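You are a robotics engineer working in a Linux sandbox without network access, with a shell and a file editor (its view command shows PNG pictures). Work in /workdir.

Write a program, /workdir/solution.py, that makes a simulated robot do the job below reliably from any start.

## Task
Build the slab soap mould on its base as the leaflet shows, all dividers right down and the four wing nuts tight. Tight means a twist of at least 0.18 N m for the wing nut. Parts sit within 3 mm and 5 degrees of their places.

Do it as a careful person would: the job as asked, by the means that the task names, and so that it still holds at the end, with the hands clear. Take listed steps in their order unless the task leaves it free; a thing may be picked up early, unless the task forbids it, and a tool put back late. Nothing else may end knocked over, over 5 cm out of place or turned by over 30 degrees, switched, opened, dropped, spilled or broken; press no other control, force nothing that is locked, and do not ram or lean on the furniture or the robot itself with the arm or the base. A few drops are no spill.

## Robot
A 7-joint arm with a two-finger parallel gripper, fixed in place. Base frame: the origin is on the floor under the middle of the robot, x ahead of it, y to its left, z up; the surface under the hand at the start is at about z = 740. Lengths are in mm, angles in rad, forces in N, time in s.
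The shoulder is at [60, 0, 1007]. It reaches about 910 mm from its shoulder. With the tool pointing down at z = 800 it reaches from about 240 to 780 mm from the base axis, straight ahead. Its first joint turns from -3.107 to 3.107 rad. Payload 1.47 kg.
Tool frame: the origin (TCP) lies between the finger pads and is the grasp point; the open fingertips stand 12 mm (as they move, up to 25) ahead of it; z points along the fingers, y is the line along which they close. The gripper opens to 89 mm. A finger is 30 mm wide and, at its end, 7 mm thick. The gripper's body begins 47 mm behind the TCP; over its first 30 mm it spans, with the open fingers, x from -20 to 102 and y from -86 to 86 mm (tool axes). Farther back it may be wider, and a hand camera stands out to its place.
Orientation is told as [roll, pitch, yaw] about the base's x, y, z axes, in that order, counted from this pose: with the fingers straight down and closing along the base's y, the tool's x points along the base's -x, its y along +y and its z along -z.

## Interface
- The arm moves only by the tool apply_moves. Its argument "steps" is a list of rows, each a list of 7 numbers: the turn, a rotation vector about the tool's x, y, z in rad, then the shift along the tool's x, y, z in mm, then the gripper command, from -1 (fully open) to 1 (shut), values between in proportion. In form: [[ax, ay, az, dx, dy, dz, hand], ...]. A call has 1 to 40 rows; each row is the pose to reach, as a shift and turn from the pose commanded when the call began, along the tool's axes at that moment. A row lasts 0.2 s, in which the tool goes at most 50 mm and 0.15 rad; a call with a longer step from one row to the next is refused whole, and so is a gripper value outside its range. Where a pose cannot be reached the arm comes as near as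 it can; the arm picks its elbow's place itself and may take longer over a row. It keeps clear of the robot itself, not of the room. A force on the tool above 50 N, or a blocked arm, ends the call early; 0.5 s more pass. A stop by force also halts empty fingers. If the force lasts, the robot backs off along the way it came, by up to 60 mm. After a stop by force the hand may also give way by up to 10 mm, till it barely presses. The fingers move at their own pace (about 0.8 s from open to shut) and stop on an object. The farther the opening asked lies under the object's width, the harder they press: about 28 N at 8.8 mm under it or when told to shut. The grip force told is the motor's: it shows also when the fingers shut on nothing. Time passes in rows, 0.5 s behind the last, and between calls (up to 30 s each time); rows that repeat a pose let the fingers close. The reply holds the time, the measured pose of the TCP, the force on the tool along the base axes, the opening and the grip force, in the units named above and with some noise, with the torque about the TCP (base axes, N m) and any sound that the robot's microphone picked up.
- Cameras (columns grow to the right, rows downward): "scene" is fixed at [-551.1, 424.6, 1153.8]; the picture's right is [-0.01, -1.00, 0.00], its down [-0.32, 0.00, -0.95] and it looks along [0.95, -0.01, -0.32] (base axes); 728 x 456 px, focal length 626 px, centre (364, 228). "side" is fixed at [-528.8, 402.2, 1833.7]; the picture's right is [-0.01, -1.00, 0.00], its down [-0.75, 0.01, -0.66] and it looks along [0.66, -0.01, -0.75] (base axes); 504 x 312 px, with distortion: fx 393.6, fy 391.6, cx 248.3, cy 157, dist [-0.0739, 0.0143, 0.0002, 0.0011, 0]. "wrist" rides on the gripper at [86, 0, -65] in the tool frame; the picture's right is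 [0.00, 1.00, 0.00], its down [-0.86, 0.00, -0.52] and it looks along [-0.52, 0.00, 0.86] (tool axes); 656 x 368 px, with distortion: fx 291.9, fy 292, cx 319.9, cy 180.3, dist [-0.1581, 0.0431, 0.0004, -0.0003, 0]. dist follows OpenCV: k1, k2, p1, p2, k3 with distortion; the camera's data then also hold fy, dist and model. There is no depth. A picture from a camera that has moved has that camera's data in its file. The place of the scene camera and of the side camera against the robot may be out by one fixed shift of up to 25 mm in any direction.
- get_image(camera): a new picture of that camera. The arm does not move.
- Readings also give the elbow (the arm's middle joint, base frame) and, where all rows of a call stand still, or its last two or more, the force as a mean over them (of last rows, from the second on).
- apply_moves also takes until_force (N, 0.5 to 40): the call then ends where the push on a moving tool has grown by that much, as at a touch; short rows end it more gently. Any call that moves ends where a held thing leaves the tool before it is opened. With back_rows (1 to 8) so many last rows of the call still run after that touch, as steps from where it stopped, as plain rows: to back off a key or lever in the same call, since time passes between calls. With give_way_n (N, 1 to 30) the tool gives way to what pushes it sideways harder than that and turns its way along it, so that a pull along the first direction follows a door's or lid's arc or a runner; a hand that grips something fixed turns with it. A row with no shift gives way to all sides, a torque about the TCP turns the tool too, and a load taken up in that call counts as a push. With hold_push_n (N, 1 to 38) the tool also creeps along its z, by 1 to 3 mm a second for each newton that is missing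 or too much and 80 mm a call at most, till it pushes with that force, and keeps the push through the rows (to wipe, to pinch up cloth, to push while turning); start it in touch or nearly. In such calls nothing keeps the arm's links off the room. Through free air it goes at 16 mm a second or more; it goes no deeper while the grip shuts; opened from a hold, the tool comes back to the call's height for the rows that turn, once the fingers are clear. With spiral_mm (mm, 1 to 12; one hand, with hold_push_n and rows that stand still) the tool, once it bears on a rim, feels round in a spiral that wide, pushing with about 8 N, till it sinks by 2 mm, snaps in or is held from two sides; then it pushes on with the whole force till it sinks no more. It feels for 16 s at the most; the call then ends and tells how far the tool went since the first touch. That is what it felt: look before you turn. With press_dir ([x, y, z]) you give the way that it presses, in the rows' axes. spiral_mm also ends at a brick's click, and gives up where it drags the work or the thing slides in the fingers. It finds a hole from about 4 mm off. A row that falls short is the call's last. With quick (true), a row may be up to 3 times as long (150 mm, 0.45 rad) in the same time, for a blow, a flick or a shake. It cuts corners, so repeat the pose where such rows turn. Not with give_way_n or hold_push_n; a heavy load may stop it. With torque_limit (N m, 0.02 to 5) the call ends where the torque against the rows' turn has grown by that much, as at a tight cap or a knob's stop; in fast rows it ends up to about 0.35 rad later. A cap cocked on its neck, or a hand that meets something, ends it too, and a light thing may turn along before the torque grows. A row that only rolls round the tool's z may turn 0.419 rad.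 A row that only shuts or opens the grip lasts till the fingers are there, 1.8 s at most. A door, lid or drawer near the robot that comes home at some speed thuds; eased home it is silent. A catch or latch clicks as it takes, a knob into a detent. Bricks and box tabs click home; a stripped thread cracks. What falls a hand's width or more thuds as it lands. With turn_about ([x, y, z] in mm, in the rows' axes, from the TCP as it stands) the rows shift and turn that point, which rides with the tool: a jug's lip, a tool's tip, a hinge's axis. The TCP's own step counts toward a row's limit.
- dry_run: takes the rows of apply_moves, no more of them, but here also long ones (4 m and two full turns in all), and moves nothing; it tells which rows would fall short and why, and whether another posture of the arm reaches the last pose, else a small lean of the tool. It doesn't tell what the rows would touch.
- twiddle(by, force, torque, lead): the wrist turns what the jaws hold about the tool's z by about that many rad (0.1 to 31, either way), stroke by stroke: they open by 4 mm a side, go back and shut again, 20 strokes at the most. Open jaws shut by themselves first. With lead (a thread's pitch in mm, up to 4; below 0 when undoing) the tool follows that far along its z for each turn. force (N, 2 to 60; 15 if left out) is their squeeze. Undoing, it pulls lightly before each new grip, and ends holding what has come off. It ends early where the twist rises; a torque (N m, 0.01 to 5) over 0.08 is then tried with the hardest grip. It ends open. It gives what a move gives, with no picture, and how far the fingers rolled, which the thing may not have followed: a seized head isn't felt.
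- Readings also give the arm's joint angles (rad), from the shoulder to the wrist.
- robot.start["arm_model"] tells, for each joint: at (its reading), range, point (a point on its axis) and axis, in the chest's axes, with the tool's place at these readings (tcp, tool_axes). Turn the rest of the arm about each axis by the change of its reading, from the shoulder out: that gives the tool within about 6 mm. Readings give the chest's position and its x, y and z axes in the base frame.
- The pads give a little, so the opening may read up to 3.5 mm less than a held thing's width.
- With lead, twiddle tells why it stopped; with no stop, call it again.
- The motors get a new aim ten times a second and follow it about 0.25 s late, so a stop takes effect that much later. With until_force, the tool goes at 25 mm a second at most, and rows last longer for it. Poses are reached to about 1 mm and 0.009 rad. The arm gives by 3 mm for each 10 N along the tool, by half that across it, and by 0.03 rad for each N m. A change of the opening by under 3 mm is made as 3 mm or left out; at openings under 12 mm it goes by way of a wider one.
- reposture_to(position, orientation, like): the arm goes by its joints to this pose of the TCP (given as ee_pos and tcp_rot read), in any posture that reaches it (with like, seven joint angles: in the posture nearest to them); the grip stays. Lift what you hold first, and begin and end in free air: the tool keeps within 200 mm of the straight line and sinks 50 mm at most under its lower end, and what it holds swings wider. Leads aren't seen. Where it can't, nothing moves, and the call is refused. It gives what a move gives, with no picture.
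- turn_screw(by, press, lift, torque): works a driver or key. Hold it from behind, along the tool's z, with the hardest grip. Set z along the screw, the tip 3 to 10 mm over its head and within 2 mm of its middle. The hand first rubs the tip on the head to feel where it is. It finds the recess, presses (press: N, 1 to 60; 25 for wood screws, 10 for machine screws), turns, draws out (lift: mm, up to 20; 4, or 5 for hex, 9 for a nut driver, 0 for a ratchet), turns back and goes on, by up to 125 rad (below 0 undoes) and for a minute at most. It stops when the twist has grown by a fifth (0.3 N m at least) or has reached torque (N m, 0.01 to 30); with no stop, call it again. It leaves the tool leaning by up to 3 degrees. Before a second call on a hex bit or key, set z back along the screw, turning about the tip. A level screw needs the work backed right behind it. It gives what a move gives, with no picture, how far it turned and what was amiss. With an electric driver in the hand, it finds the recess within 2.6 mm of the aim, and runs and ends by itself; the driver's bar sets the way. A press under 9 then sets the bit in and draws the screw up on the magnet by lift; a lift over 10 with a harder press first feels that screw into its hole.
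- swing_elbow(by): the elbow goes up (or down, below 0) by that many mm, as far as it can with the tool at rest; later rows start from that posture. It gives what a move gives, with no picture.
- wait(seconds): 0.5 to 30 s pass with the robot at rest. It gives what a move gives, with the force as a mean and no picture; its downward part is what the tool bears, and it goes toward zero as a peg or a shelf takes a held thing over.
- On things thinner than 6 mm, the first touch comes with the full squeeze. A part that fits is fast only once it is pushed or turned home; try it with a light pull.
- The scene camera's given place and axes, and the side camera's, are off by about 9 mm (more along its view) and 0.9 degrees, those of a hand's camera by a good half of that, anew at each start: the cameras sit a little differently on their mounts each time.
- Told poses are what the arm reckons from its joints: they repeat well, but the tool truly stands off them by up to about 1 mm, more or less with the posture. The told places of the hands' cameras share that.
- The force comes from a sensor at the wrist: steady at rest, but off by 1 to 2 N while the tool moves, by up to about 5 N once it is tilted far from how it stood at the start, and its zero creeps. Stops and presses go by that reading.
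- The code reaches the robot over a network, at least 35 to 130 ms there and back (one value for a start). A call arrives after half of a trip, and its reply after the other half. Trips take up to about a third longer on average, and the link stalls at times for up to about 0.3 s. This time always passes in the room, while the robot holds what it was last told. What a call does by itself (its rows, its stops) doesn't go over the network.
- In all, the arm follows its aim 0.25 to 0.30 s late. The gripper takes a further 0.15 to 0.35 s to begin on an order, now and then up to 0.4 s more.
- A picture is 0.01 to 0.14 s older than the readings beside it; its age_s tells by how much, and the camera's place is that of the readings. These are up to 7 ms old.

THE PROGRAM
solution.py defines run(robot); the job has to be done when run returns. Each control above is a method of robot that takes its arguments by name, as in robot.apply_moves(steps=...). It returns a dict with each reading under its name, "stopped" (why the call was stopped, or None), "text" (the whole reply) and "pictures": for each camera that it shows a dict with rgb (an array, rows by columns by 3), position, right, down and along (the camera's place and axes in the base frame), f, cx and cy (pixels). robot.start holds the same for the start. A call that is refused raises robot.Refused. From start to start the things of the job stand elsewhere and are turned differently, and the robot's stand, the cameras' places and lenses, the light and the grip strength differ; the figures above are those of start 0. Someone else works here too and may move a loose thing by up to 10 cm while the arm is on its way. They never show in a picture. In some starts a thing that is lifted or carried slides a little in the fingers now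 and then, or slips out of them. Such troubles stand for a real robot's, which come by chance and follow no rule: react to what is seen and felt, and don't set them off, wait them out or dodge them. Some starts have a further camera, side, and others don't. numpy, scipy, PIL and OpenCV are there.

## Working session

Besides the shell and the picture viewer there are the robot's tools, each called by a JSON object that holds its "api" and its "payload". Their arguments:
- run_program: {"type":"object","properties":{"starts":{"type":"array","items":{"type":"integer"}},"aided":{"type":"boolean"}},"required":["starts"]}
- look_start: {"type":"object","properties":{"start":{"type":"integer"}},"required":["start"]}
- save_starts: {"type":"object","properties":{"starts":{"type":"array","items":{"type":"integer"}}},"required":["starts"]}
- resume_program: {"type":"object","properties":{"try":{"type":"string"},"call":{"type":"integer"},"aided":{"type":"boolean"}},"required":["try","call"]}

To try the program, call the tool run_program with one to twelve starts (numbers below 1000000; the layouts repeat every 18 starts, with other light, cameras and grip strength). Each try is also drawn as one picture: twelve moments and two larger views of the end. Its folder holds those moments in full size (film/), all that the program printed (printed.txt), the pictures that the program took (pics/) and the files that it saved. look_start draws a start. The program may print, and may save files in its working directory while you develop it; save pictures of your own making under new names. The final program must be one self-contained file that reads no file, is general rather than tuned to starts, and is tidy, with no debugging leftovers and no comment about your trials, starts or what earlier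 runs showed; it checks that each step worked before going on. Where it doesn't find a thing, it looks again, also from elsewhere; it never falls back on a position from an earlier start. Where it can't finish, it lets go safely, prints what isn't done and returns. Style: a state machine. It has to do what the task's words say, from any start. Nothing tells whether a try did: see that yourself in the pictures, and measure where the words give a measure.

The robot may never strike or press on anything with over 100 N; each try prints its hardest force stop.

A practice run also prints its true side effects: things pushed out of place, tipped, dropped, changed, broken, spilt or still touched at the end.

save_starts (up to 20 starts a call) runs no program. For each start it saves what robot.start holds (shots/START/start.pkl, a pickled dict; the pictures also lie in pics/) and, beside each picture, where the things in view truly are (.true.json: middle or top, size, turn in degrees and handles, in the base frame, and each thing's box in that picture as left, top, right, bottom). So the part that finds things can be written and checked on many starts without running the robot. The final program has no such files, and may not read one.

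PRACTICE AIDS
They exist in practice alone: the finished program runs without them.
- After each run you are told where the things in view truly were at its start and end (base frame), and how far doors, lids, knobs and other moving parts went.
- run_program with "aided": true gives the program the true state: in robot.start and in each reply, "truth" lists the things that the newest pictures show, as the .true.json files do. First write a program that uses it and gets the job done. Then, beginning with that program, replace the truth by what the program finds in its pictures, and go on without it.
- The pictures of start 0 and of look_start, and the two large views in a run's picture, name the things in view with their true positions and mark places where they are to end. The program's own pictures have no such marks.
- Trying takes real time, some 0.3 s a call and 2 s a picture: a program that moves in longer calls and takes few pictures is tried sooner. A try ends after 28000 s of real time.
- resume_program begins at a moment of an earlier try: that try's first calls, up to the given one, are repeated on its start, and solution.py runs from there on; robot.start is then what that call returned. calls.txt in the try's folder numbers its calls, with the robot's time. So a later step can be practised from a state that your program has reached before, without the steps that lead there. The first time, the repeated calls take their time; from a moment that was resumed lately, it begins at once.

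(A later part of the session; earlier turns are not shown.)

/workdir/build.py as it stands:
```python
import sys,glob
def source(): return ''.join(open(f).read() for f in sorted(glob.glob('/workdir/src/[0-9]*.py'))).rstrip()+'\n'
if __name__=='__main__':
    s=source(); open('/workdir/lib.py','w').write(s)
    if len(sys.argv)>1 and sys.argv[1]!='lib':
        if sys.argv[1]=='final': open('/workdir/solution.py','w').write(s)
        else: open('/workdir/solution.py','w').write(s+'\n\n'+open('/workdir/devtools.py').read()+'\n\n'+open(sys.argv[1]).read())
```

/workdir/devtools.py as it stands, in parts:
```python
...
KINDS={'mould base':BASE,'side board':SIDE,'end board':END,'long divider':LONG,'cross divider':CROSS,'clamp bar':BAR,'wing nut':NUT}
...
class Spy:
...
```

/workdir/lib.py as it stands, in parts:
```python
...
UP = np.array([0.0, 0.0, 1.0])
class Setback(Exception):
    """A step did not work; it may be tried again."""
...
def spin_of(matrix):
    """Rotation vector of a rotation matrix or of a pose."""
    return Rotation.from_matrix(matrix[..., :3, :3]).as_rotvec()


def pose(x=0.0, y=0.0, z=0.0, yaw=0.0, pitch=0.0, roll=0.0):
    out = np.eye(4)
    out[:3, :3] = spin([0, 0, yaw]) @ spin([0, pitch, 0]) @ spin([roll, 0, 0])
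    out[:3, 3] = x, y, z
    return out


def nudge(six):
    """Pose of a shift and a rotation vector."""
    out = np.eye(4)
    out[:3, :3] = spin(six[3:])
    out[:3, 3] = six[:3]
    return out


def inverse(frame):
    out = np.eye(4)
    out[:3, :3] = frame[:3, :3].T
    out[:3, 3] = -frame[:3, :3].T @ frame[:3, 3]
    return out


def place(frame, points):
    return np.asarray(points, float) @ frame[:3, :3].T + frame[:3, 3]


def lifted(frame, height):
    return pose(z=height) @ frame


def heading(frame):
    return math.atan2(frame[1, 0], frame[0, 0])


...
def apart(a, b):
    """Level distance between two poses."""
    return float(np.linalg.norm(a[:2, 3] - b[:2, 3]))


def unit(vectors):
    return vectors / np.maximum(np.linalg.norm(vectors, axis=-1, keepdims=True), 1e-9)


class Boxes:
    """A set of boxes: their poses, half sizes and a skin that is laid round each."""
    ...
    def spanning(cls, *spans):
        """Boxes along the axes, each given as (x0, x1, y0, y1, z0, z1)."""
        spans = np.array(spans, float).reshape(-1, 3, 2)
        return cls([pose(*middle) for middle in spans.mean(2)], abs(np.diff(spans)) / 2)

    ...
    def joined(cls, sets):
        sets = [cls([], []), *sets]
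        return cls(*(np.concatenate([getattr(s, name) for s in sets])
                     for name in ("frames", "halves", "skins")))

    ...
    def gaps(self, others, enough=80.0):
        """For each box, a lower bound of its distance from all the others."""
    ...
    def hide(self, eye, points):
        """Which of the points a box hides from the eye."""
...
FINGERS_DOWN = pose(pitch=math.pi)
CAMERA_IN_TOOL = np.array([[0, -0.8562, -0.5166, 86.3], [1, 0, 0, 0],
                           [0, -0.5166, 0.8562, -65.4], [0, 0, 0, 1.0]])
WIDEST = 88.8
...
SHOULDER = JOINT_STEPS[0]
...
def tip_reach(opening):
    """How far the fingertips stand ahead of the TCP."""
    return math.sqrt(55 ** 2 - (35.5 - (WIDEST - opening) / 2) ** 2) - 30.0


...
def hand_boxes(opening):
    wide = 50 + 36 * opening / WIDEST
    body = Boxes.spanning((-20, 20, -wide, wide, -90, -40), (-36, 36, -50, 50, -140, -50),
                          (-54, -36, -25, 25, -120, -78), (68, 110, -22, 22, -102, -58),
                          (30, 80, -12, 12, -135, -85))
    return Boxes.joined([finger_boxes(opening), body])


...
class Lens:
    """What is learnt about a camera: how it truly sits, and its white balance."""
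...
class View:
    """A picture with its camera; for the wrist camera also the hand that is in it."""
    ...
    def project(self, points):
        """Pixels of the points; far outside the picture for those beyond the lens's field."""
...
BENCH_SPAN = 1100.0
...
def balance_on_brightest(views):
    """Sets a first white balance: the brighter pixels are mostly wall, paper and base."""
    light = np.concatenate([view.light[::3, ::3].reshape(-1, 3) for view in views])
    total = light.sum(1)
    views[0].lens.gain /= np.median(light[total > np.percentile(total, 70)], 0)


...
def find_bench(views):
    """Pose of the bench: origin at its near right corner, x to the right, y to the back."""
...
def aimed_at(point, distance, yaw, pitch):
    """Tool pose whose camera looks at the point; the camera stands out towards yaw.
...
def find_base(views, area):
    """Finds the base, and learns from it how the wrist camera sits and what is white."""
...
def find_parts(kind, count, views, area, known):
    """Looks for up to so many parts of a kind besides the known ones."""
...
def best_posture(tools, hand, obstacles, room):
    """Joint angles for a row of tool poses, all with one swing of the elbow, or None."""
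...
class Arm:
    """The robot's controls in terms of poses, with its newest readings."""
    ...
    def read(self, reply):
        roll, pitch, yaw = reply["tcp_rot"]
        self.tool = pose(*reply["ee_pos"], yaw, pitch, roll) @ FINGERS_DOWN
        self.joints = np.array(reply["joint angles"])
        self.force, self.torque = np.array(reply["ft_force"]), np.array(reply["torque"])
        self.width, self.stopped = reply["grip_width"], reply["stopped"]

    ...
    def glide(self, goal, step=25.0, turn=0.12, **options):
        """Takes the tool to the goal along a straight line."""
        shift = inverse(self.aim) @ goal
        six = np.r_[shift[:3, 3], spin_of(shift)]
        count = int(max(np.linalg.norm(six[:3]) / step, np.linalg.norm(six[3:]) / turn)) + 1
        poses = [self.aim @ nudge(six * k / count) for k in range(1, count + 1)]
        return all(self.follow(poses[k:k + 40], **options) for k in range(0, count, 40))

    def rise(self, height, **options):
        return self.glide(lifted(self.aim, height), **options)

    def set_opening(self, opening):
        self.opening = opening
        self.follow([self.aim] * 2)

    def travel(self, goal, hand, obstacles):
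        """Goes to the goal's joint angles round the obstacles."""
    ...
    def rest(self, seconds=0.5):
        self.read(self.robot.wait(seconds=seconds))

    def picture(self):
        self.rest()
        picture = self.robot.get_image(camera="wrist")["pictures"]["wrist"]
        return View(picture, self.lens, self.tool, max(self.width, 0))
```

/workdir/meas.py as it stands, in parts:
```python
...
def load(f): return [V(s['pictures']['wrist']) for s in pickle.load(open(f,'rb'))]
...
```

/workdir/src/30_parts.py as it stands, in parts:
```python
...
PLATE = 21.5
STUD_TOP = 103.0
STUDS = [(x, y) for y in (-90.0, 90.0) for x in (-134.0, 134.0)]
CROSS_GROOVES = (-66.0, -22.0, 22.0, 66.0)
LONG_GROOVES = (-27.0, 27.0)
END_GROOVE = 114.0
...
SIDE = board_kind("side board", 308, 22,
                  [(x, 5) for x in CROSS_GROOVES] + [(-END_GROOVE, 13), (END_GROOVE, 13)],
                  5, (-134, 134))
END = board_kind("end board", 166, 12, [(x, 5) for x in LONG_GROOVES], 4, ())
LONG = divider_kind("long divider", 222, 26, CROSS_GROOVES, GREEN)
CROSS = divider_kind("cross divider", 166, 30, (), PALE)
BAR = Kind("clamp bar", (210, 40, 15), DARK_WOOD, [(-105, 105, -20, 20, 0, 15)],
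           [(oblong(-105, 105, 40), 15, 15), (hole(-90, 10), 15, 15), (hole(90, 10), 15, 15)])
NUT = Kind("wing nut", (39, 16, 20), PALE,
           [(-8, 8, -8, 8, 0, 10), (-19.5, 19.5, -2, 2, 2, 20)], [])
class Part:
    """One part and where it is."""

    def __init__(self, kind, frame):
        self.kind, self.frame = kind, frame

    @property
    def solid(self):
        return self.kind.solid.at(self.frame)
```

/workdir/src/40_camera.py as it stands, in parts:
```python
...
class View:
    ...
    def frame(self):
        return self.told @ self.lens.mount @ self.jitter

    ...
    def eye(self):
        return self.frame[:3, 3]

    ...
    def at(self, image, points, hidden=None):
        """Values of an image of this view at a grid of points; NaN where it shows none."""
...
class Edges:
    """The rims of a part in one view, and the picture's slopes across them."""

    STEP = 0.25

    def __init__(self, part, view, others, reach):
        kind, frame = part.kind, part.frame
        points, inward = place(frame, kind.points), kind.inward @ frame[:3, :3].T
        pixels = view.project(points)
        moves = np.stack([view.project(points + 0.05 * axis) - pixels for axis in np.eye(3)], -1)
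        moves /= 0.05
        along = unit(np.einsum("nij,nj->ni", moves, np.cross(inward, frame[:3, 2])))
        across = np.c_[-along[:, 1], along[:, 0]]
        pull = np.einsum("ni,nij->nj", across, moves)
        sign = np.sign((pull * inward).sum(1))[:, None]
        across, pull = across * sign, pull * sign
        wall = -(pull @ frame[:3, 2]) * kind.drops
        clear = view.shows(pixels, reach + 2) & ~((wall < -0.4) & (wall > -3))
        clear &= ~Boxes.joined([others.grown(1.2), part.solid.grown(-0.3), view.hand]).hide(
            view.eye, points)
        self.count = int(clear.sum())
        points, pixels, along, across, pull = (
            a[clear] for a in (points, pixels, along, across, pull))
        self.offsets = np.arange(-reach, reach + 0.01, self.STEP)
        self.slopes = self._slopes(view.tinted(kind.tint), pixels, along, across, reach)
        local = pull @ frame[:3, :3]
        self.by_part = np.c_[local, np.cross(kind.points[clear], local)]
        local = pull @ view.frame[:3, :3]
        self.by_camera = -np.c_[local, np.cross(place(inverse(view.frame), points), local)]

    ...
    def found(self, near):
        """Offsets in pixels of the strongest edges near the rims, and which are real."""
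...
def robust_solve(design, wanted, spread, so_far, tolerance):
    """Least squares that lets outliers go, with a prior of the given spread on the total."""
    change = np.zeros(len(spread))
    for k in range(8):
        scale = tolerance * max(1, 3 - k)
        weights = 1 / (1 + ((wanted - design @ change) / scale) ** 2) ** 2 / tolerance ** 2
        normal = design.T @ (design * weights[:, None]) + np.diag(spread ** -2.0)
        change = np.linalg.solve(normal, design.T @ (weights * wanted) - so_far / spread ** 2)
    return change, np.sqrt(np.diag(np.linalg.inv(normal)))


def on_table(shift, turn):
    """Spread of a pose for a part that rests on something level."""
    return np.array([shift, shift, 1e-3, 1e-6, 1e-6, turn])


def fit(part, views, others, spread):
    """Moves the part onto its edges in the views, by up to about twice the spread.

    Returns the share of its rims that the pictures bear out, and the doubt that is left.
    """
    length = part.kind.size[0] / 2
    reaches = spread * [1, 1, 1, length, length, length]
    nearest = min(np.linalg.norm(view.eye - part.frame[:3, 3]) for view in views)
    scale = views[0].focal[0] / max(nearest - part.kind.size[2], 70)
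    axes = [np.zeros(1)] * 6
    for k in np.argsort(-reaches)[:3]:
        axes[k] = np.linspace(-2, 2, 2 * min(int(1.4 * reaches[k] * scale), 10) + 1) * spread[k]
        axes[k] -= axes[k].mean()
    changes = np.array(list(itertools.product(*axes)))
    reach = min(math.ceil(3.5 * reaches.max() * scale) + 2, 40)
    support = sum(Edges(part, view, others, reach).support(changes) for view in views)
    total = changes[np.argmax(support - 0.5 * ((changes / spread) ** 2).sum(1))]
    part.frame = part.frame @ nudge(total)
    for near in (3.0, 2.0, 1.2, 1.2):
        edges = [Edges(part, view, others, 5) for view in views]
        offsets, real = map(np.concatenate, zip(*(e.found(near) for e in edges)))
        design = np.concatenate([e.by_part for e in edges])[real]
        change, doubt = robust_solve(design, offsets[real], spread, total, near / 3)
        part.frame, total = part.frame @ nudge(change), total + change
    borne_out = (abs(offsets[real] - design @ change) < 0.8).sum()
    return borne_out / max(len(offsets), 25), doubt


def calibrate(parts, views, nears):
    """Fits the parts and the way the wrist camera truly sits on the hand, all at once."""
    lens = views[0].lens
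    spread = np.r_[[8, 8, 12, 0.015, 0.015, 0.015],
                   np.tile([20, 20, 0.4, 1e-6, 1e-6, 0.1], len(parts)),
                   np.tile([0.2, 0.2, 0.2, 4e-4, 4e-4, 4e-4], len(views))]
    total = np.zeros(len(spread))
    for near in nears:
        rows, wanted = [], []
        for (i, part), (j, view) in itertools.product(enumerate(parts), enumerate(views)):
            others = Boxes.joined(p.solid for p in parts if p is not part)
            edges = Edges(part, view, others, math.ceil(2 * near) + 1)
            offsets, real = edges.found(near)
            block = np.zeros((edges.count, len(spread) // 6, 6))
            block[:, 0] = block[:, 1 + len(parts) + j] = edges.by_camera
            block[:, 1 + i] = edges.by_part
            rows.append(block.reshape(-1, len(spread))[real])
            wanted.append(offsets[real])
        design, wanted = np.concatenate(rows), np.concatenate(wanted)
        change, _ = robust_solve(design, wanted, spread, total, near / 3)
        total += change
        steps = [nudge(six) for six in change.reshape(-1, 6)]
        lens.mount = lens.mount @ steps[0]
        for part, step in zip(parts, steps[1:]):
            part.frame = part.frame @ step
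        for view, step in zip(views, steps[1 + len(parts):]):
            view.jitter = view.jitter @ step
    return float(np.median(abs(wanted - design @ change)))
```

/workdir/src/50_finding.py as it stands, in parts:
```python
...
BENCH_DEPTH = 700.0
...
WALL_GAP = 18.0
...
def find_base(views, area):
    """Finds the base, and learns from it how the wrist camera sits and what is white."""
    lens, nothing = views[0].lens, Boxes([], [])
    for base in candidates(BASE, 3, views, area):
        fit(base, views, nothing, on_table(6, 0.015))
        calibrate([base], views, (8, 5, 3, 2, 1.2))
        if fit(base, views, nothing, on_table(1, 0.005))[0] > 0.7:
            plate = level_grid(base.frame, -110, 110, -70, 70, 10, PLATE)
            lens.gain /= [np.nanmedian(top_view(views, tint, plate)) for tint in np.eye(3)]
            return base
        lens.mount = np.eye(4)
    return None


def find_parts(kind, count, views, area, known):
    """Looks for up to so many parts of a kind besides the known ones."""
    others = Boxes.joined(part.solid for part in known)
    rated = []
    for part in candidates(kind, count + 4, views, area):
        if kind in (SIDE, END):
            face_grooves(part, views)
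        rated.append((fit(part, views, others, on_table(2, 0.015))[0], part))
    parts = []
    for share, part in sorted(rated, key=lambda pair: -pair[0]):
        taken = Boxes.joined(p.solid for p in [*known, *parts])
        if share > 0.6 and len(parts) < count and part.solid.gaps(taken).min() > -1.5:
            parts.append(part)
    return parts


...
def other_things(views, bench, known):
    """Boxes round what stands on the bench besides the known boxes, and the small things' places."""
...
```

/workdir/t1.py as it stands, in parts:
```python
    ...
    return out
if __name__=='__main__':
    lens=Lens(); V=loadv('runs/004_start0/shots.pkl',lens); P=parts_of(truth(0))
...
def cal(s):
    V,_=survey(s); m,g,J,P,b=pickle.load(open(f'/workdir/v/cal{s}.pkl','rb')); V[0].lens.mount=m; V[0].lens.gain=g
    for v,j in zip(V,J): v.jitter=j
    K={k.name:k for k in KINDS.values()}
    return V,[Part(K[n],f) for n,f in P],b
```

View /workdir/v/m.jpg

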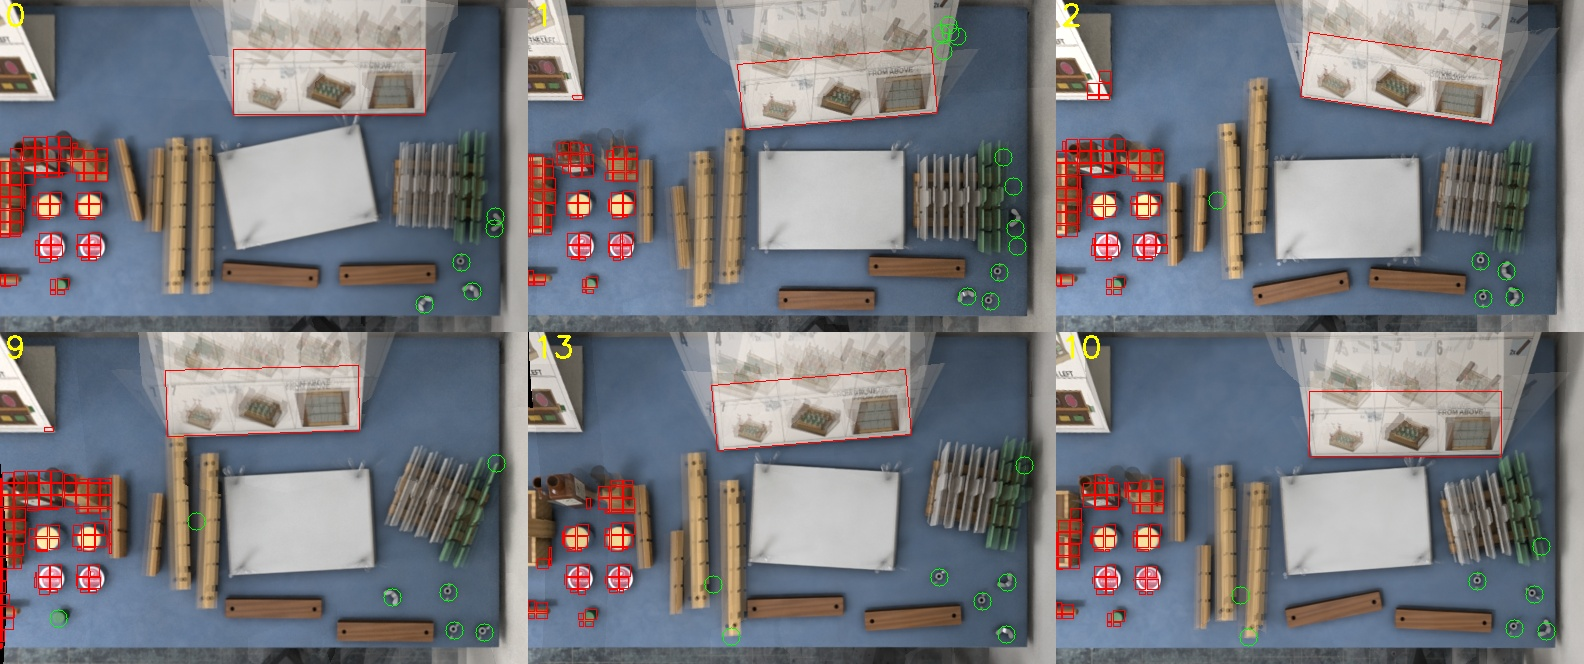

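```bash
cd /workdir; python3 - <<'E'
s=open('src/40_camera.py').read()
s=s.replace('''    """The rims of a part in one view, and the picture's slopes across them."""''','''    """The rims of a part in one view, and the picture's slopes across them.

    by_part and by_camera tell how the rims move in the picture with small changes of the
    pivot, a pose that carries the part, and of the camera's pose.
    """''')
s=s.replace("def __init__(self, part, view, others, reach):","def __init__(self, part, view, others, reach, pivot):")
s=s.replace("""        local = pull @ frame[:3, :3]
        self.by_part = np.c_[local, np.cross(kind.points[clear], local)]
""","""        local = pull @ pivot[:3, :3]
        self.by_part = np.c_[local, np.cross(place(inverse(pivot), points), local)]
""")
i=s.index('def fit('); j=s.index('def calibrate')
s=s[:i]+'''def fit(parts, views, others, spread):
    """Moves the parts, as one, onto their edges in the views, by up to about twice the spread.

    Returns the share of their rims that the pictures bear out.
    """
    first = parts[0]
    length = first.kind.size[0] / 2
    reaches = spread * [1, 1, 1, length, length, length]
    nearest = min(np.linalg.norm(view.eye - first.frame[:3, 3]) for view in views)
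    scale = views[0].focal[0] / max(nearest - first.kind.size[2], 70)

    def all_edges(reach):
        return [Edges(part, view, Boxes.joined([others, solids(parts, part)]), reach, first.frame)
                for part in parts for view in views]

    axes = [np.zeros(1)] * 6
    for k in np.argsort(-reaches)[:3]:
        axes[k] = np.linspace(-2, 2, 2 * min(int(1.4 * reaches[k] * scale), 10) + 1) * spread[k]
        axes[k] -= axes[k].mean()
    changes = np.array(list(itertools.product(*axes)))
    edges = all_edges(min(math.ceil(3.5 * reaches.max() * scale) + 2, 40))
    support = sum(e.support(changes) for e in edges)
    total = changes[np.argmax(support - 0.5 * ((changes / spread) ** 2).sum(1))]
    carry_along(parts, first.frame @ nudge(total))
    for near in (3.0, 2.0, 1.2, 1.2):
        edges = all_edges(5)
        offsets, real = map(np.concatenate, zip(*(e.found(near) for e in edges)))
        design = np.concatenate([e.by_part for e in edges])[real]
        change = robust_solve(design, offsets[real], spread, total, near / 3)
        carry_along(parts, first.frame @ nudge(change))
        total = total + change
    return (abs(offsets[real] - design @ change) < 0.8).sum() / max(len(offsets), 25)


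'''+s[j:]
s=s.replace("    return change, np.sqrt(np.diag(np.linalg.inv(normal)))","    return change")
s=s.replace("""            others = Boxes.joined(p.solid for p in parts if p is not part)
            edges = Edges(part, view, others, math.ceil(2 * near) + 1)""","""            edges = Edges(part, view, solids(parts, part), math.ceil(2 * near) + 1, part.frame)""")
s=s.replace("change, _ = robust_solve","change = robust_solve")
open('src/40_camera.py','w').write(s)
s=open('src/30_parts.py').read().rstrip()+'''


def solids(parts, but=None):
    return Boxes.joined(part.solid for part in parts if part is not but)


def carry_along(parts, frame):
    """Moves the first part to the pose, and the others with it."""
    move = frame @ inverse(parts[0].frame)
    for part in parts:
        part.frame = move @ part.frame


'''
open('src/30_parts.py','w').write(s)
s=open('src/50_finding.py').read()
s=s.replace("fit(base, views, nothing, on_table(6","fit([base], views, nothing, on_table(6").replace("fit(base, views, nothing, on_table(1, 0.005))[0]","fit([base], views, nothing, on_table(1, 0.005))")
s=s.replace("    others = Boxes.joined(part.solid for part in known)\n    rated","    rated").replace("fit(part, views, others, on_table(2, 0.015))[0]","fit([part], views, solids(known), on_table(2, 0.015))")
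s=s.replace("""        taken = Boxes.joined(p.solid for p in [*known, *parts])
        if share > 0.6 and len(parts) < count and part.solid.gaps(taken).min() > -1.5:
""","""        is_free = part.solid.gaps(solids([*known, *parts])).min() > -1.5
        if share > 0.6 and len(parts) < count and is_free:
""")
open('src/50_finding.py','w').write(s)
E
cat > src/70_scene.py <<'E'
# ---------------------------------------------------------------- the scene

QUARTER = math.pi / 2
# The leaflet's steps: each kind of part with its seats in the base's frame.
STEPS = [(SIDE, [pose(0, -90, PLATE), pose(0, 90, PLATE, math.pi)]),
         (END, [pose(side * END_GROOVE, 0, PLATE, side * QUARTER) for side in (-1, 1)]),
         (LONG, [pose(0, y, PLATE) for y in LONG_GROOVES]),
         (CROSS, [pose(x, 0, PLATE, QUARTER) for x in CROSS_GROOVES]),
         (BAR, [pose(x, 0, PLATE + 50, QUARTER) for x in (-134, 134)]),
         (NUT, [pose(x, y, PLATE + 65) for x, y in STUDS])]
# The kind whose grooves take a part's ends; the other parts go on the studs.
GUIDES = {END: SIDE, LONG: END, CROSS: SIDE}
# The column under the shoulder and the pole of the robot's stand.
STAND = Boxes.spanning((0, 120, -60, 60, 0, 920), (-135, -85, 110, 160, 0, 2000))


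class Scene:
    """What is known of the bench and of the things on it."""

    def __init__(self, bench):
        self.bench = bench
        self.fixtures = Boxes.spanning((-2500, 0, 0, BENCH_DEPTH, 0, 150),
                                       (-2500, 0, 250, BENCH_DEPTH, 0, 275)).at(bench)
        self.base = None
        self.loose, self.built = [], []

    @property
    def mould(self):
        return [self.base, *self.built] if self.base else []

    @property
    def parts(self):
        return self.mould + self.loose

    def obstacles(self, but=None):
        room = Boxes.spanning((WALL_GAP, 500, -1500, 1200, -800, 1500),
                              (-2500, 500, BENCH_DEPTH, 1200, -800, 1500),
                              (-2500, 0, 0, BENCH_DEPTH, -200, 0)).at(self.bench)
        return Boxes.joined([room, STAND, self.fixtures, solids(self.parts, but)])

    def next_step(self):
        """The kind of part that is due and its free seats, the nearest first."""
        for kind, seats in STEPS:
            free = [seat for seat in seats if not any(part.seat is seat for part in self.built)]
            if free:
                return kind, sorted(free, key=lambda s: apart(self.base.frame @ s, pose(*SHOULDER)))
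        return None, []

    def guides(self, kind):
        return [part for part in self.built if part.kind is GUIDES.get(kind)]

    def target(self, kind, seat):
        """Pose that a part has to take in its seat, going by the parts that guide it."""
        guides = self.guides(kind)
        if not guides:
            return self.base.frame @ seat
        ends = []
        for end in place(seat, [(-kind.size[0] / 2, 0, 0), (kind.size[0] / 2, 0, 0)]):
            guide = min(guides, key=lambda part: np.linalg.norm(part.seat[:3, 3] - end))
            ends.append(place(guide.frame @ inverse(guide.seat), end))
        along = ends[1] - ends[0]
        return pose(*np.mean(ends, 0), math.atan2(along[1], along[0]))

    def entry(self, kind):
        """How high over its seat a part first meets what guides it."""
        return 50.0 if kind in GUIDES else STUD_TOP - dict(STEPS)[kind][0][2, 3]


E
python3 - <<'E'
s=open('/workdir/src/30_parts.py').read()
s=s.replace('''    """One part and where it is."""

    def __init__(self, kind, frame):
        self.kind, self.frame = kind, frame
''','''    """One part, where it is and, once built in, its seat in the base's frame."""

    def __init__(self, kind, frame):
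        self.kind, self.frame, self.seat = kind, frame, None
''')
open('/workdir/src/30_parts.py','w').write(s)
E
cat > src/75_grasps.py <<'E'
# ---------------------------------------------------------------- choosing grips

PITCHES = (0.0, 0.17, -0.17, 0.35, -0.35, 0.52, -0.52)
# Where the fingertips may take a part: places along it, and their height over its underside.
HOLDS = {SIDE: [(x, 22) for x in (0, 30, -30, 60, -60)],
         END: [(x, z) for z in (24, 34) for x in (0, 25, -25, 50, -50)],
         LONG: [(0, 40), (44, 24), (-44, 24)],
         CROSS: [(0, 40)],
         BAR: [(x, 2.5) for x in (0, 25, -25, 50, -50)]}
PLAY = 11.0
LIFT = 65.0
HOVER = 22.0


def grips(kind):
    """Poses of the tool in a part's frame, each with its drawback, the best first."""
    out = []
    for (x, z), pitch, yaw in itertools.product(HOLDS[kind], PITCHES, (0, math.pi)):
        tips = pose(x, 0, max(z, 2.5 + 15 * abs(math.sin(pitch))), yaw, pitch) @ FINGERS_DOWN
        drawback = abs(x) / 3 + 60 * abs(pitch) + 2 * (z - HOLDS[kind][0][1]) * (kind is END)
        out.append((drawback, tips @ pose(z=-tip_reach(kind.size[1]))))
    return sorted(out, key=lambda pair: pair[0])


def pinched(grip):
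    """The nearest grip in which the pads lie flat on the part's two faces."""
    across, ahead = np.array([0, np.sign(grip[1, 1]), 0]), unit(grip[:3, 2] * [1, 0, 1])
    out = np.eye(4)
    out[:3] = np.c_[np.cross(across, ahead), across, ahead, grip[:3, 3] * [1, 0, 1]]
    return out


class Transfer:
    """How a part gets to a place: the grip, and the arm's postures over both ends."""

    def __init__(self, part, grip, over_part, seat, flip, over_goal):
        self.part, self.grip, self.over_part = part, grip, over_part
        self.seat, self.flip, self.over_goal = seat, flip, over_goal


def upright_run(tool, height, hand, obstacles):
    """The posture at the top of a clear upright run from the tool pose, or None."""
    if apart(tool @ pose(z=-247), pose(*SHOULDER)) > 730 or hand.at(tool).gaps(obstacles).min() < 1:
        return None
    run = np.array([lifted(tool, rise) for rise in np.linspace(0, height, 4)])
    joints = best_posture(run, hand, obstacles, 1.0)
    return None if joints is None else joints[-1]


def plan_transfer(scene, parts, seats):
    """The best way to bring one of the parts to one of the seats in one grip, or None."""
    kind = parts[0].kind
    hand = hand_boxes(kind.size[1] + PLAY)
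    flips = [np.eye(4)] if kind in (SIDE, END) else [np.eye(4), pose(yaw=math.pi)]
    for (_, grip), part in itertools.product(grips(kind), parts):
        obstacles = scene.obstacles(part)
        over_part = upright_run(part.frame @ grip, LIFT, hand, obstacles)
        if over_part is None:
            continue
        for seat, flip in itertools.product(seats, flips):
            tool = scene.target(kind, seat) @ flip @ grip
            over_goal = upright_run(tool, scene.entry(kind) + HOVER, hand, obstacles)
            if over_goal is not None:
                return Transfer(part, grip, over_part, seat, flip, over_goal)
    return None


E
python3 build.py lib; cat > t7.py <<'E'
from t1 import *
import sys
def scene_of(s):
    V,P,b=cal(s); sc=Scene(b); sc.base=P[0]; sc.loose=P[1:]
    known=Boxes.joined([solids(P)]+[Boxes.spanning((-60,60,-24,24,-6,6)).at(p.frame) for p in P if p.kind in(LONG,CROSS)])
    sc.fixtures,_=other_things(V,b,known); return sc
if __name__=='__main__':
  for s in map(int,sys.argv[1:]):
    sc=scene_of(s); out=[]; t=time.time()
    while True:
        k,seats=sc.next_step()
        if k is NUT: break
        ps=[p for p in sc.loose if p.kind is k]; T=plan_transfer(sc,ps,seats)
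        if T is None:
            p,seat,fl=ps[0],seats[0],np.eye(4)
            h=hand_boxes(k.size[1]+PLAY)
            a=any(upright_run(q.frame@g,LIFT,h,sc.obstacles(q)) is not None for q in ps for _,g in grips(k))
            b=any(upright_run(sc.target(k,q)@g,sc.entry(k)+HOVER,h,sc.obstacles()) is not None for q in seats for _,g in grips(k))
            out.append(f'{k.name[:3].upper()}:NONE(pick {a:d} place {b:d})')
        else:
            p,seat,fl=T.part,T.seat,T.flip; tip=T.grip@pose(z=tip_reach(k.size[1])); pit=np.degrees(np.arcsin(T.grip[0,2]))
            out.append(f'{k.name[0]}'+(f'({tip[0,3]:.0f},{tip[2,3]:.0f},{pit:.0f})' if abs(tip[0,3])+abs(pit)>1 else ''))
        sc.loose.remove(p); p.frame=sc.target(k,seat)@fl; p.seat=seat; sc.built.append(p)
    print(s,' '.join(out),round(time.time()-t))
E
(OMP_NUM_THREADS=1 python3 t7.py 0 1 2 3 5 6 7 8 > v/a.txt 2>&1 & OMP_NUM_THREADS=1 python3 t7.py 9 10 11 12 13 14 15 16 17 > v/b.txt 2>&1; wait); cat v/a.txt v/b.txt
```

```text
0 s s e e(25,24,0) l l c c c c c c 1
1 s s e e(50,24,10) l l c c c c c c 2
2 s s(-30,22,0) e e l l c c c c c(25,2,0) c(-25,2,0) 2
3 s s(30,22,0) e e l l c c c c c c 2
5 s s e e l l c c c c c c 2
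6 s SID:NONE(pick 1 place 0) e e l l(0,40,-10) c c c c c c 9
7 s s e e(25,24,0) l l c c c c c c(25,2,0) 1
8 s s e(50,24,0) e(0,24,-30) l l c c c c c CLA:NONE(pick 0 place 1) 2
9 s s e END:NONE(pick 1 place 1) l l c c c c c c 2
10 s s e END:NONE(pick 0 place 1) l l c c c c c c 1
11 s s e(25,24,0) END:NONE(pick 1 place 1) l l c c c c c CLA:NONE(pick 0 place 1) 2
12 s s e(25,24,0) e(0,24,-10) l l c c c c c c(-50,2,0) 2
13 s(30,22,0) SID:NONE(pick 1 place 0) e e(50,34,-20) l l(0,40,10) c c c c c c 5
14 s s(0,22,10) e e(50,24,-10) l l c c c c c c 2
15 s s e e(-25,34,0) l l c c c c c c(50,2,0) 2
16 s SID:NONE(pick 1 place 0) e END:NONE(pick 0 place 1) l l c c c c c c 8
17 s s e e l l c c c c c c 1
```

```bash
cd /workdir; cat > src/80_job.py <<'E'
# ---------------------------------------------------------------- the job

# Views of the bench: the point looked at, and the camera's distance, bearing and pitch.
SURVEY = [(-300, 230, 440, 90, 0.54), (-130, 200, 420, 0, 0.54), (-260, 260, 420, 0, 0.54),
          (-420, 240, 420, 0, 0.45), (-480, 300, 440, 90, 0.6), (-660, 220, 440, 90, 0.54),
          (-480, 240, 420, 180, 0.54), (-620, 240, 420, 180, 0.54), (-760, 220, 420, 180, 0.54),
          (-900, 220, 440, 180, 0.7)]
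HELD_SPREAD = np.array([2.0, 0.25, 1.5, 0.004, 0.025, 0.004])


class Job:
    """The state machine. Each state does one step and returns the state that follows."""

    def __init__(self, robot):
        self.robot, self.arm = robot, Arm(robot)
        self.scene = self.transfer = None

    def go_to(self, joints, held=None):
        """Travels to the posture, with the part that is in the hand."""
        hand = hand_boxes(max(self.arm.width, 0))
        if held:
            hand = Boxes.joined([hand, held.kind.solid.at(inverse(self.transfer.grip))])
        self.arm.travel(joints, hand, self.scene.obstacles(held))

    def view_of(self, point, distance, bearing, pitch):
        """A picture of the point, or None if the arm can't get there."""
        tool = aimed_at(point, distance, bearing, pitch)
        joints = best_posture(tool, hand_boxes(self.arm.width), self.scene.obstacles(), 15)
        if joints is None:
            return None
        self.go_to(joints[0])
        return self.arm.picture()

    def survey(self):
        arm = self.arm
        fixed = [View(self.robot.start["pictures"]["scene"], Lens())]
        balance_on_brightest(fixed)
        bench = find_bench(fixed) @ pose(-140)
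        self.scene = scene = Scene(bench)
        x, _, z = place(inverse(bench), arm.tool[:3, 3]) - [place(inverse(bench), SHOULDER)[0], 0, 0]
        arm.glide(pose(*(bench[:3, 0] * min(-x, 0) + UP * max(320 - z, 0))) @ arm.aim)
        views = []
        for x, y, distance, bearing, pitch in SURVEY:
            view = self.view_of(place(scene.bench, [x, y, 0]), distance,
                                heading(bench) + math.radians(bearing), pitch)
            if view:
                views.append(view)
                if len(views) < 3:
                    balance_on_brightest(views)
                    wall = place(inverse(bench), find_bench(views)[:3, 3])[0]
                    self.scene = scene = Scene(bench @ pose(wall))
        balance_on_brightest(views)
        scene.bench = find_bench(views)
        area = (scene.bench, -BENCH_SPAN, 0, -40, 560)
        scene.base = find_base(views, area)
        for kind, seats in STEPS[:-1]:
            near = (scene.bench, -450, 0, 60, 560) if kind in (LONG, CROSS) else area
            scene.loose += find_parts(kind, len(seats), views, near, scene.parts)
        rack = Boxes.spanning((-60, 60, -24, 24, -6, 6)).at(
            [part.frame for part in scene.loose if part.kind in (LONG, CROSS)])
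        others, _ = other_things(views, scene.bench, Boxes.joined([solids(scene.parts), rack]))
        scene.fixtures = Boxes.joined([rack, others])
        return self.choose

    def choose(self):
        kind, seats = self.scene.next_step()
        if kind is NUT:
            return None
        parts = [part for part in self.scene.loose if part.kind is kind]
        self.transfer = plan_transfer(self.scene, parts, seats)
        return self.approach

    def approach(self):
        arm, transfer, part = self.arm, self.transfer, self.transfer.part
        arm.set_opening(part.kind.size[1] + PLAY)
        self.go_to(transfer.over_part)
        share = fit([part], [arm.picture()], solids(self.scene.parts, part), on_table(2, 0.015))
        if share < 0.6:
            raise Setback(f"the {part.kind.name} is not where it was")
        return self.grasp

    def grasp(self):
        arm, transfer, part = self.arm, self.transfer, self.transfer.part
        tool = part.frame @ transfer.grip
        arm.glide(lifted(tool, 38))
        if not arm.glide(tool, step=5, until_force=5):
            raise Setback(f"the fingers met something by the {part.kind.name}")
        arm.set_opening(0)
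        transfer.grip = pinched(inverse(part.frame) @ arm.tool)
        if not -4 < arm.width - part.kind.size[1] < 2:
            raise Setback(f"the fingers missed the {part.kind.name}")
        arm.rise(LIFT, step=12)
        return self.carry

    def carry(self):
        self.go_to(self.transfer.over_goal, self.transfer.part)
        return self.align

    def align(self):
        arm, scene, transfer, part = self.arm, self.scene, self.transfer, self.transfer.part
        view = arm.picture()
        part.frame = arm.tool @ inverse(transfer.grip)
        fit([part], [view], Boxes([], []), HELD_SPREAD)
        transfer.grip = inverse(part.frame) @ arm.tool
        fit(scene.mould, [view], part.solid, on_table(1.5, 0.008))
        for guide in scene.guides(part.kind):
            fit([guide], [view], Boxes.joined([part.solid, solids(scene.mould, guide)]),
                on_table(0.4, 0.003))
        return self.insert

    def insert(self):
        arm, scene, transfer, part = self.arm, self.scene, self.transfer, self.transfer.part
        seated = scene.target(part.kind, transfer.seat) @ transfer.flip @ transfer.grip
        entry = scene.entry(part.kind)
        arm.glide(lifted(seated, entry + 3), step=8)
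        arm.rest()
        self.note(seated)
        for depth in (entry - 6, entry / 2, 3, -3):
            free = arm.glide(lifted(seated, depth), step=3, until_force=8)
            self.note(seated)
            if not free:
                break
        if arm.tool[2, 3] > seated[2, 3] + 2:
            raise Setback(f"the {part.kind.name} did not go down")
        part.frame = arm.tool @ inverse(transfer.grip)
        return self.release

    def release(self):
        arm, scene, transfer, part = self.arm, self.scene, self.transfer, self.transfer.part
        arm.set_opening(part.kind.size[1] + PLAY)
        arm.rise(LIFT, step=15)
        part.frame = scene.target(part.kind, transfer.seat) @ transfer.flip
        part.seat = transfer.seat @ transfer.flip
        scene.loose.remove(part)
        scene.built.append(part)
        fit([part], [arm.picture()], solids(scene.mould, part), on_table(0.5, 0.004))
        return self.choose


E
sed -i 's/free = \[seat for seat in seats if not any(part.seat is seat for part in self.built)\]/taken = [part.seat for part in self.built if part.kind is kind]\n            free = [seat for seat in seats if all(apart(seat, other) > 1 for other in taken)]/' src/70_scene.py
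cat >> devtools.py <<'E'

def rel(a,b):
    d=inverse(a)@b; return f'[{d[0,3]:.2f} {d[1,3]:.2f} {d[2,3]:.2f} | '+' '.join(f'{1000*v:.0f}' for v in spin_of(d))+']'
_fit=fit; LOUD=[False]
def fit(parts,views,others,spread):
    f=parts[0].frame; r=_fit(parts,views,others,spread)
    if LOUD[0]: print(f'   fit {parts[0].kind.name}x{len(parts)} {r:.2f} {rel(f,parts[0].frame)}')
    return r
def note(self,seated):
    t=self.transfer; print('   part rel seat',rel(seated@inverse(t.grip),self.arm.tool@inverse(t.grip)),'F',self.arm.force,'M',self.arm.torque,self.arm.stopped)
Job.note=note
class Pk(pickle.Pickler):
    def persistent_id(s,o):
        if isinstance(o,Kind): return o.name
        if isinstance(o,Spy): return 'robot'
class Up(pickle.Unpickler):
    def persistent_load(s,i): return s.robot if i=='robot' else {k.name:k for k in KINDS.values()}[i]
    def find_class(s,m,n): return globals()[n] if n in globals() and not m.startswith('numpy') else super().find_class(m,n)
def save_job(job,state):
    d={'job':job,'state':state.__name__,'n':job.robot.n}
    import sys,types
    m=sys.modules.setdefault(Job.__module__,types.ModuleType(Job.__module__))
    for k,v in globals().items():
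        if isinstance(v,type) and v.__module__==Job.__module__: setattr(m,k,v)
    Pk(open(f'job{job.robot.n:04d}_{state.__name__}.pkl','wb')).dump(d)
def load_job(robot,f):
    u=Up(open(f,'rb')); u.robot=robot; d=u.load(); robot.n=d['n']; return d['job'],getattr(d['job'],d['state'])
E
cat > x_a.py <<'E'
def run(robot):
    robot=Spy(robot,False); job=Job(robot); state=job.survey
    while state:
        print('==',robot.n,state.__name__,job.transfer.part.kind.name if job.transfer else '', round(time.time()-robot.t0))
        if state.__name__ in('choose','insert','align'): save_job(job,state)
        state=state(); LOUD[0]=True
E
python3 build.py x_a.py
```

```text
(no output)
```

{"api": "run_program", "payload": {"starts": [0], "aided": true}}

```text
start 0: the program crashed; ended at 167 s after 101 calls; force stops 0; side effects: slab end is still touched; picture: runs/012_start0/film.png
truly, at the start (base frame, mm): mould base middle [361.0, 449.0, 791.0], turned -33.0 degrees; side board middle [170.0, 551.0, 765.0], turned -136.0 degrees; end board middle [138.0, 655.0, 765.0], turned -137.0 degrees; clamp bar middle [183.0, 356.0, 747.0], turned -139.0 degrees; side board middle [129.0, 591.0, 765.0], turned -137.0 degrees; end board middle [110.0, 711.0, 765.0], turned -123.0 degrees; clamp bar middle [366.0, 175.0, 747.0], turned 46.0 degrees; long divider middle [609.0, 194.0, 779.0], turned 42.0 degrees; long divider middle [631.0, 170.0, 779.0], turned 42.0 degrees; cross divider middle [523.0, 289.0, 779.0], turned 42.0 degrees; cross divider middle [545.0, 265.0, 779.0], turned 42.0 degrees; cross divider middle [566.0, 241.0, 779.0], turned 42.0 degrees; cross divider middle [588.0, 217.0, 779.0], turned 42.0 degrees; wing nut middle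 [378.0, 73.0, 748.0], turned 5.0 degrees; wing nut middle [472.0, 20.0, 748.0], turned -73.0 degrees; wing nut middle [500.0, 82.0, 750.0], turned 37.0 degrees
truly, at the end (base frame, mm): mould base middle [361.0, 449.0, 791.0], turned -33.0 degrees; side board middle [311.0, 374.0, 787.0], turned -33.0 degrees; end board middle [269.0, 509.0, 837.0], turned -124.0 degrees; clamp bar middle [183.0, 356.0, 747.0], turned -139.0 degrees; side board middle [410.0, 524.0, 787.0], turned 147.0 degrees; end board middle [110.0, 711.0, 765.0], turned -123.0 degrees; clamp bar middle [366.0, 175.0, 747.0], turned 46.0 degrees; long divider middle [609.0, 194.0, 779.0], turned 42.0 degrees; long divider middle [631.0, 170.0, 779.0], turned 42.0 degrees; cross divider middle [523.0, 289.0, 779.0], turned 42.0 degrees; cross divider middle [545.0, 265.0, 779.0], turned 42.0 degrees; cross divider middle [566.0, 241.0, 779.0], turned 42.0 degrees; cross divider middle [588.0, 217.0, 779.0], turned 42.0 degrees; wing nut middle [378.0, 73.0, 748.0], turned 5.0 degrees; wing nut middle [472.0, 20.0, 748.0], turned -73.0 degrees; wing nut middle [500.0, 82.0, 750.0], turned 37.0 degrees
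 [ 0.02  0.03 -0.01] None
   part rel seat [0.20 -0.01 3.07 | -1 -1 -2] F [ 0.  -0.1 -1.4] M [ 0.02 -0.01  0.  ] None
   part rel seat [-0.24 0.39 0.27 | 1 -1 -2] F [ 0.  -0.4  0.1] M [0.04 0.07 0.02] stopped in row 2: the force on the tool changed by as much as was asked; the commanded pose now lies on the row's line, as far along as the tool got
== 58 release side board 71
   fit side boardx1 0.97 [0.17 0.34 0.00 | -0 -0 -1]
== 62 choose side board 73
== 62 approach side board 73
   fit side boardx1 1.00 [0.28 0.22 -0.00 | 0 -0 -0]
== 67 grasp side board 76
== 71 carry side board 79
== 73 align side board 81
   fit side boardx1 0.95 [-0.51 0.02 0.62 | -0 0 -1]
   fit basex2 0.99 [-1.13 -1.08 0.00 | -0 0 0]
== 75 insert side board 82
   part rel seat [-0.54 0.11 84.41 | 2 -2 -2] F [-0.2 -0.1 -1.7] M [ 0.02 -0.01  0.  ] None
   part rel seat [-0.35 -0.40 76.11 | -0 0 -1] F [ 2.1  0.3 -0.9] M [ 0.04 -0.05  0.09] None
   part rel seat [-0.37 -0.80 41.21 | -2 2 -1] F [3.6 0.5 0. ] M [ 0.05 -0.07  0.01] None
   part rel seat [-0.47 -0.60 2.81 | -0 0 -1] F [ 3.5  0.8 -0.8] M [ 0.02 -0.11 -0.01] None
   part rel seat [-0.33 -0.62 0.81 | -0 0 -1] F [ 1.7 -2.5  4.9] M [-0.01 -0.02  0.03] None
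== 81 release side board 91
   fit side boardx1 0.98 [0.03 -0.50 0.00 | 0 -0 -0]
== 85 choose side board 93
== 85 approach end board 94
   fit end boardx1 0.69 [-0.74 0.24 -0.00 | -0 0 1]
== 90 grasp end board 96
== 94 carry end board 98
== 96 align end board 100
   fit end boardx1 0.97 [0.31 -0.06 -0.36 | 1 -3 -1]
   fit basex3 0.99 [0.79 0.04 -0.00 | 0 0 2]
   fit side boardx1 0.97 [0.08 0.15 0.00 | -0 -0 -2]
   fit side boardx1 0.82 [0.13 0.31 -0.00 | -0 0 -5]
== 98 insert end board 101
   part rel seat [0.30 -0.05 53.03 | -1 0 3] F [-0.1 -0.3 -0.6] M [ 0.04 -0.01  0.01] None
   part rel seat [-0.29 -0.00 50.13 | -1 -1 3] F [-0.1 -0.6 -0.4] M [0.07 0.02 0.  ] stopped in row 4: the force on the tool changed by as much as was asked; the commanded pose now lies on the row's line, as far along as the tool got
Traceback (most recent call last):
  File "solution.py", line 1265, in run
    state=state(); LOUD[0]=True
  File "solution.py", line 1190, in insert
    raise Setback(f"the {part.kind.name} did not go down")
<run_path>.Setback: the end board did not go down
```

```bash
cd /workdir; head -30 runs/012_start0/printed.txt; ls runs/012_start0 runs/012_start0/pics | head -60; tail -5 runs/012_start0/calls.txt
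```

```text
== 0 survey  0
== 40 choose  51
== 40 approach side board 51
   fit side boardx1 0.99 [0.50 0.12 0.00 | 0 -0 -0]
== 44 grasp side board 60
== 48 carry side board 63
== 50 align side board 65
   fit side boardx1 0.93 [-0.39 -0.08 -0.02 | 1 -2 -2]
   fit basex1 1.00 [0.18 0.22 0.00 | 0 -0 0]
== 52 insert side board 66
   part rel seat [-0.13 0.22 84.77 | 1 -1 -3] F [-0.1 -0.3 -1.4] M [ 0.05 -0.02  0.01] None
   part rel seat [0.39 -0.39 75.67 | 1 -1 -3] F [-0.1  0.  -1.4] M [0.02 0.   0.01] None
   part rel seat [0.10 0.17 40.57 | 1 -0 -5] F [ 0.2 -0.1 -1.5] M [ 0.02  0.03 -0.01] None
   part rel seat [0.20 -0.01 3.07 | -1 -1 -2] F [ 0.  -0.1 -1.4] M [ 0.02 -0.01  0.  ] None
   part rel seat [-0.24 0.39 0.27 | 1 -1 -2] F [ 0.  -0.4  0.1] M [0.04 0.07 0.02] stopped in row 2: the force on the tool changed by as much as was asked; the commanded pose now lies on the row's line, as far along as the tool got
== 58 release side board 71
   fit side boardx1 0.97 [0.17 0.34 0.00 | -0 -0 -1]
== 62 choose side board 73
== 62 approach side board 73
   fit side boardx1 1.00 [0.28 0.22 -0.00 | 0 -0 -0]
== 67 grasp side board 76
== 71 carry side board 79
== 73 align side board 81
   fit side boardx1 0.95 [-0.51 0.02 0.62 | -0 0 -1]
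   fit basex2 0.99 [-1.13 -1.08 0.00 | -0 0 0]
== 75 insert side board 82
   part rel seat [-0.54 0.11 84.41 | 2 -2 -2] F [-0.2 -0.1 -1.7] M [ 0.02 -0.01  0.  ] None
   part rel seat [-0.35 -0.40 76.11 | -0 0 -1] F [ 2.1  0.3 -0.9] M [ 0.04 -0.05  0.09] None
   part rel seat [-0.37 -0.80 41.21 | -2 2 -1] F [3.6 0.5 0. ] M [ 0.05 -0.07  0.01] None
   part rel seat [-0.47 -0.60 2.81 | -0 0 -1] F [ 3.5  0.8 -0.8] M [ 0.02 -0.11 -0.01] None
runs/012_start0:
calls.txt
film
film.png
job0040_choose.pkl
job0050_align.pkl
job0052_insert.pkl
job0062_choose.pkl
job0073_align.pkl
job0075_insert.pkl
job0085_choose.pkl
job0096_align.pkl
job0098_insert.pkl
pics
printed.txt
solution.py

runs/012_start0/pics:
000_scene.json
000_scene.png
000_side.json
000_side.png
000_wrist.json
000_wrist.png
006_wrist.json
006_wrist.png
011_wrist.json
011_wrist.png
015_wrist.json
015_wrist.png
020_wrist.json
020_wrist.png
025_wrist.json
025_wrist.png
029_wrist.json
029_wrist.png
035_wrist.json
035_wrist.png
039_wrist.json
039_wrist.png
044_wrist.json
044_wrist.png
048_wrist.json
048_wrist.png
053_wrist.json
053_wrist.png
064_wrist.json
064_wrist.png
076_wrist.json
076_wrist.png
082_wrist.json
082_wrist.png
091_wrist.json
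091_wrist.png
103_wrist.json
103_wrist.png
109_wrist.json
109_wrist.png
118_wrist.json
118_wrist.png
97 162.1 s wait
98 162.2 s get_image
99 163.8 s apply_moves
100 164.9 s wait
101 166.5 s apply_moves
```

```bash
cd /workdir; cat > ov.py <<'E'
"""python3 ov.py jobfile picture [scale x0 y0 x1 y1]"""
import sys,json,glob,os
exec(open('/workdir/lib.py').read()); exec(open('/workdir/devtools.py').read())
class R: n=0
def view_file(f,lens,opening=WIDEST):
    j=json.load(open(f[:-4]+'.json')); j['rgb']=cv2.imread(f)[...,::-1].copy(); v=View(j,lens); return View(j,lens,v.told@inverse(CAMERA_IN_TOOL),opening)
def overlay(v,parts,k=2,box=None):
    im=cv2.resize(np.ascontiguousarray(v.rgb[...,::-1]),None,fx=k,fy=k,interpolation=cv2.INTER_CUBIC)
    for p in parts:
        if not len(p.kind.points): continue
        P=place(p.frame,p.kind.points); ok=~solids(parts,p).hide(v.eye,P)
        for x,y in v.project(P)[ok]: cv2.circle(im,(int(((x+.5)*k-.5)*16),int(((y+.5)*k-.5)*16)),16,(0,0,255),-1,cv2.LINE_AA,4)
    if box: im=im[box[1]*k:box[3]*k,box[0]*k:box[2]*k]
    return im
if __name__=='__main__':
    job,_=load_job(R(),sys.argv[1]); v=view_file(sys.argv[2],job.arm.lens); a=list(map(int,sys.argv[3:]))
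    cv2.imwrite('/workdir/v/m.jpg',overlay(v,job.scene.parts,a[0] if a else 2,a[1:]))
E
python3 ov.py runs/012_start0/job0098_insert.pkl runs/012_start0/pics/118_wrist.png; cat runs/012_start0/pics/118_wrist.json | head -c 600
```

```text
{"position": [311.8, 583.5, 947.6], "right": [0.8336, -0.5524, -0.0025], "down": [-0.4725, -0.7152, 0.515], "along": [-0.2862, -0.4282, -0.8572], "f": 291.9, "cx": 319.9, "cy": 180.3, "fy": 292.0, "dist": [-0.1581, 0.0431, 0.0004, -0.0003, 0], "model": "radial", "age_s": 0.046}
```

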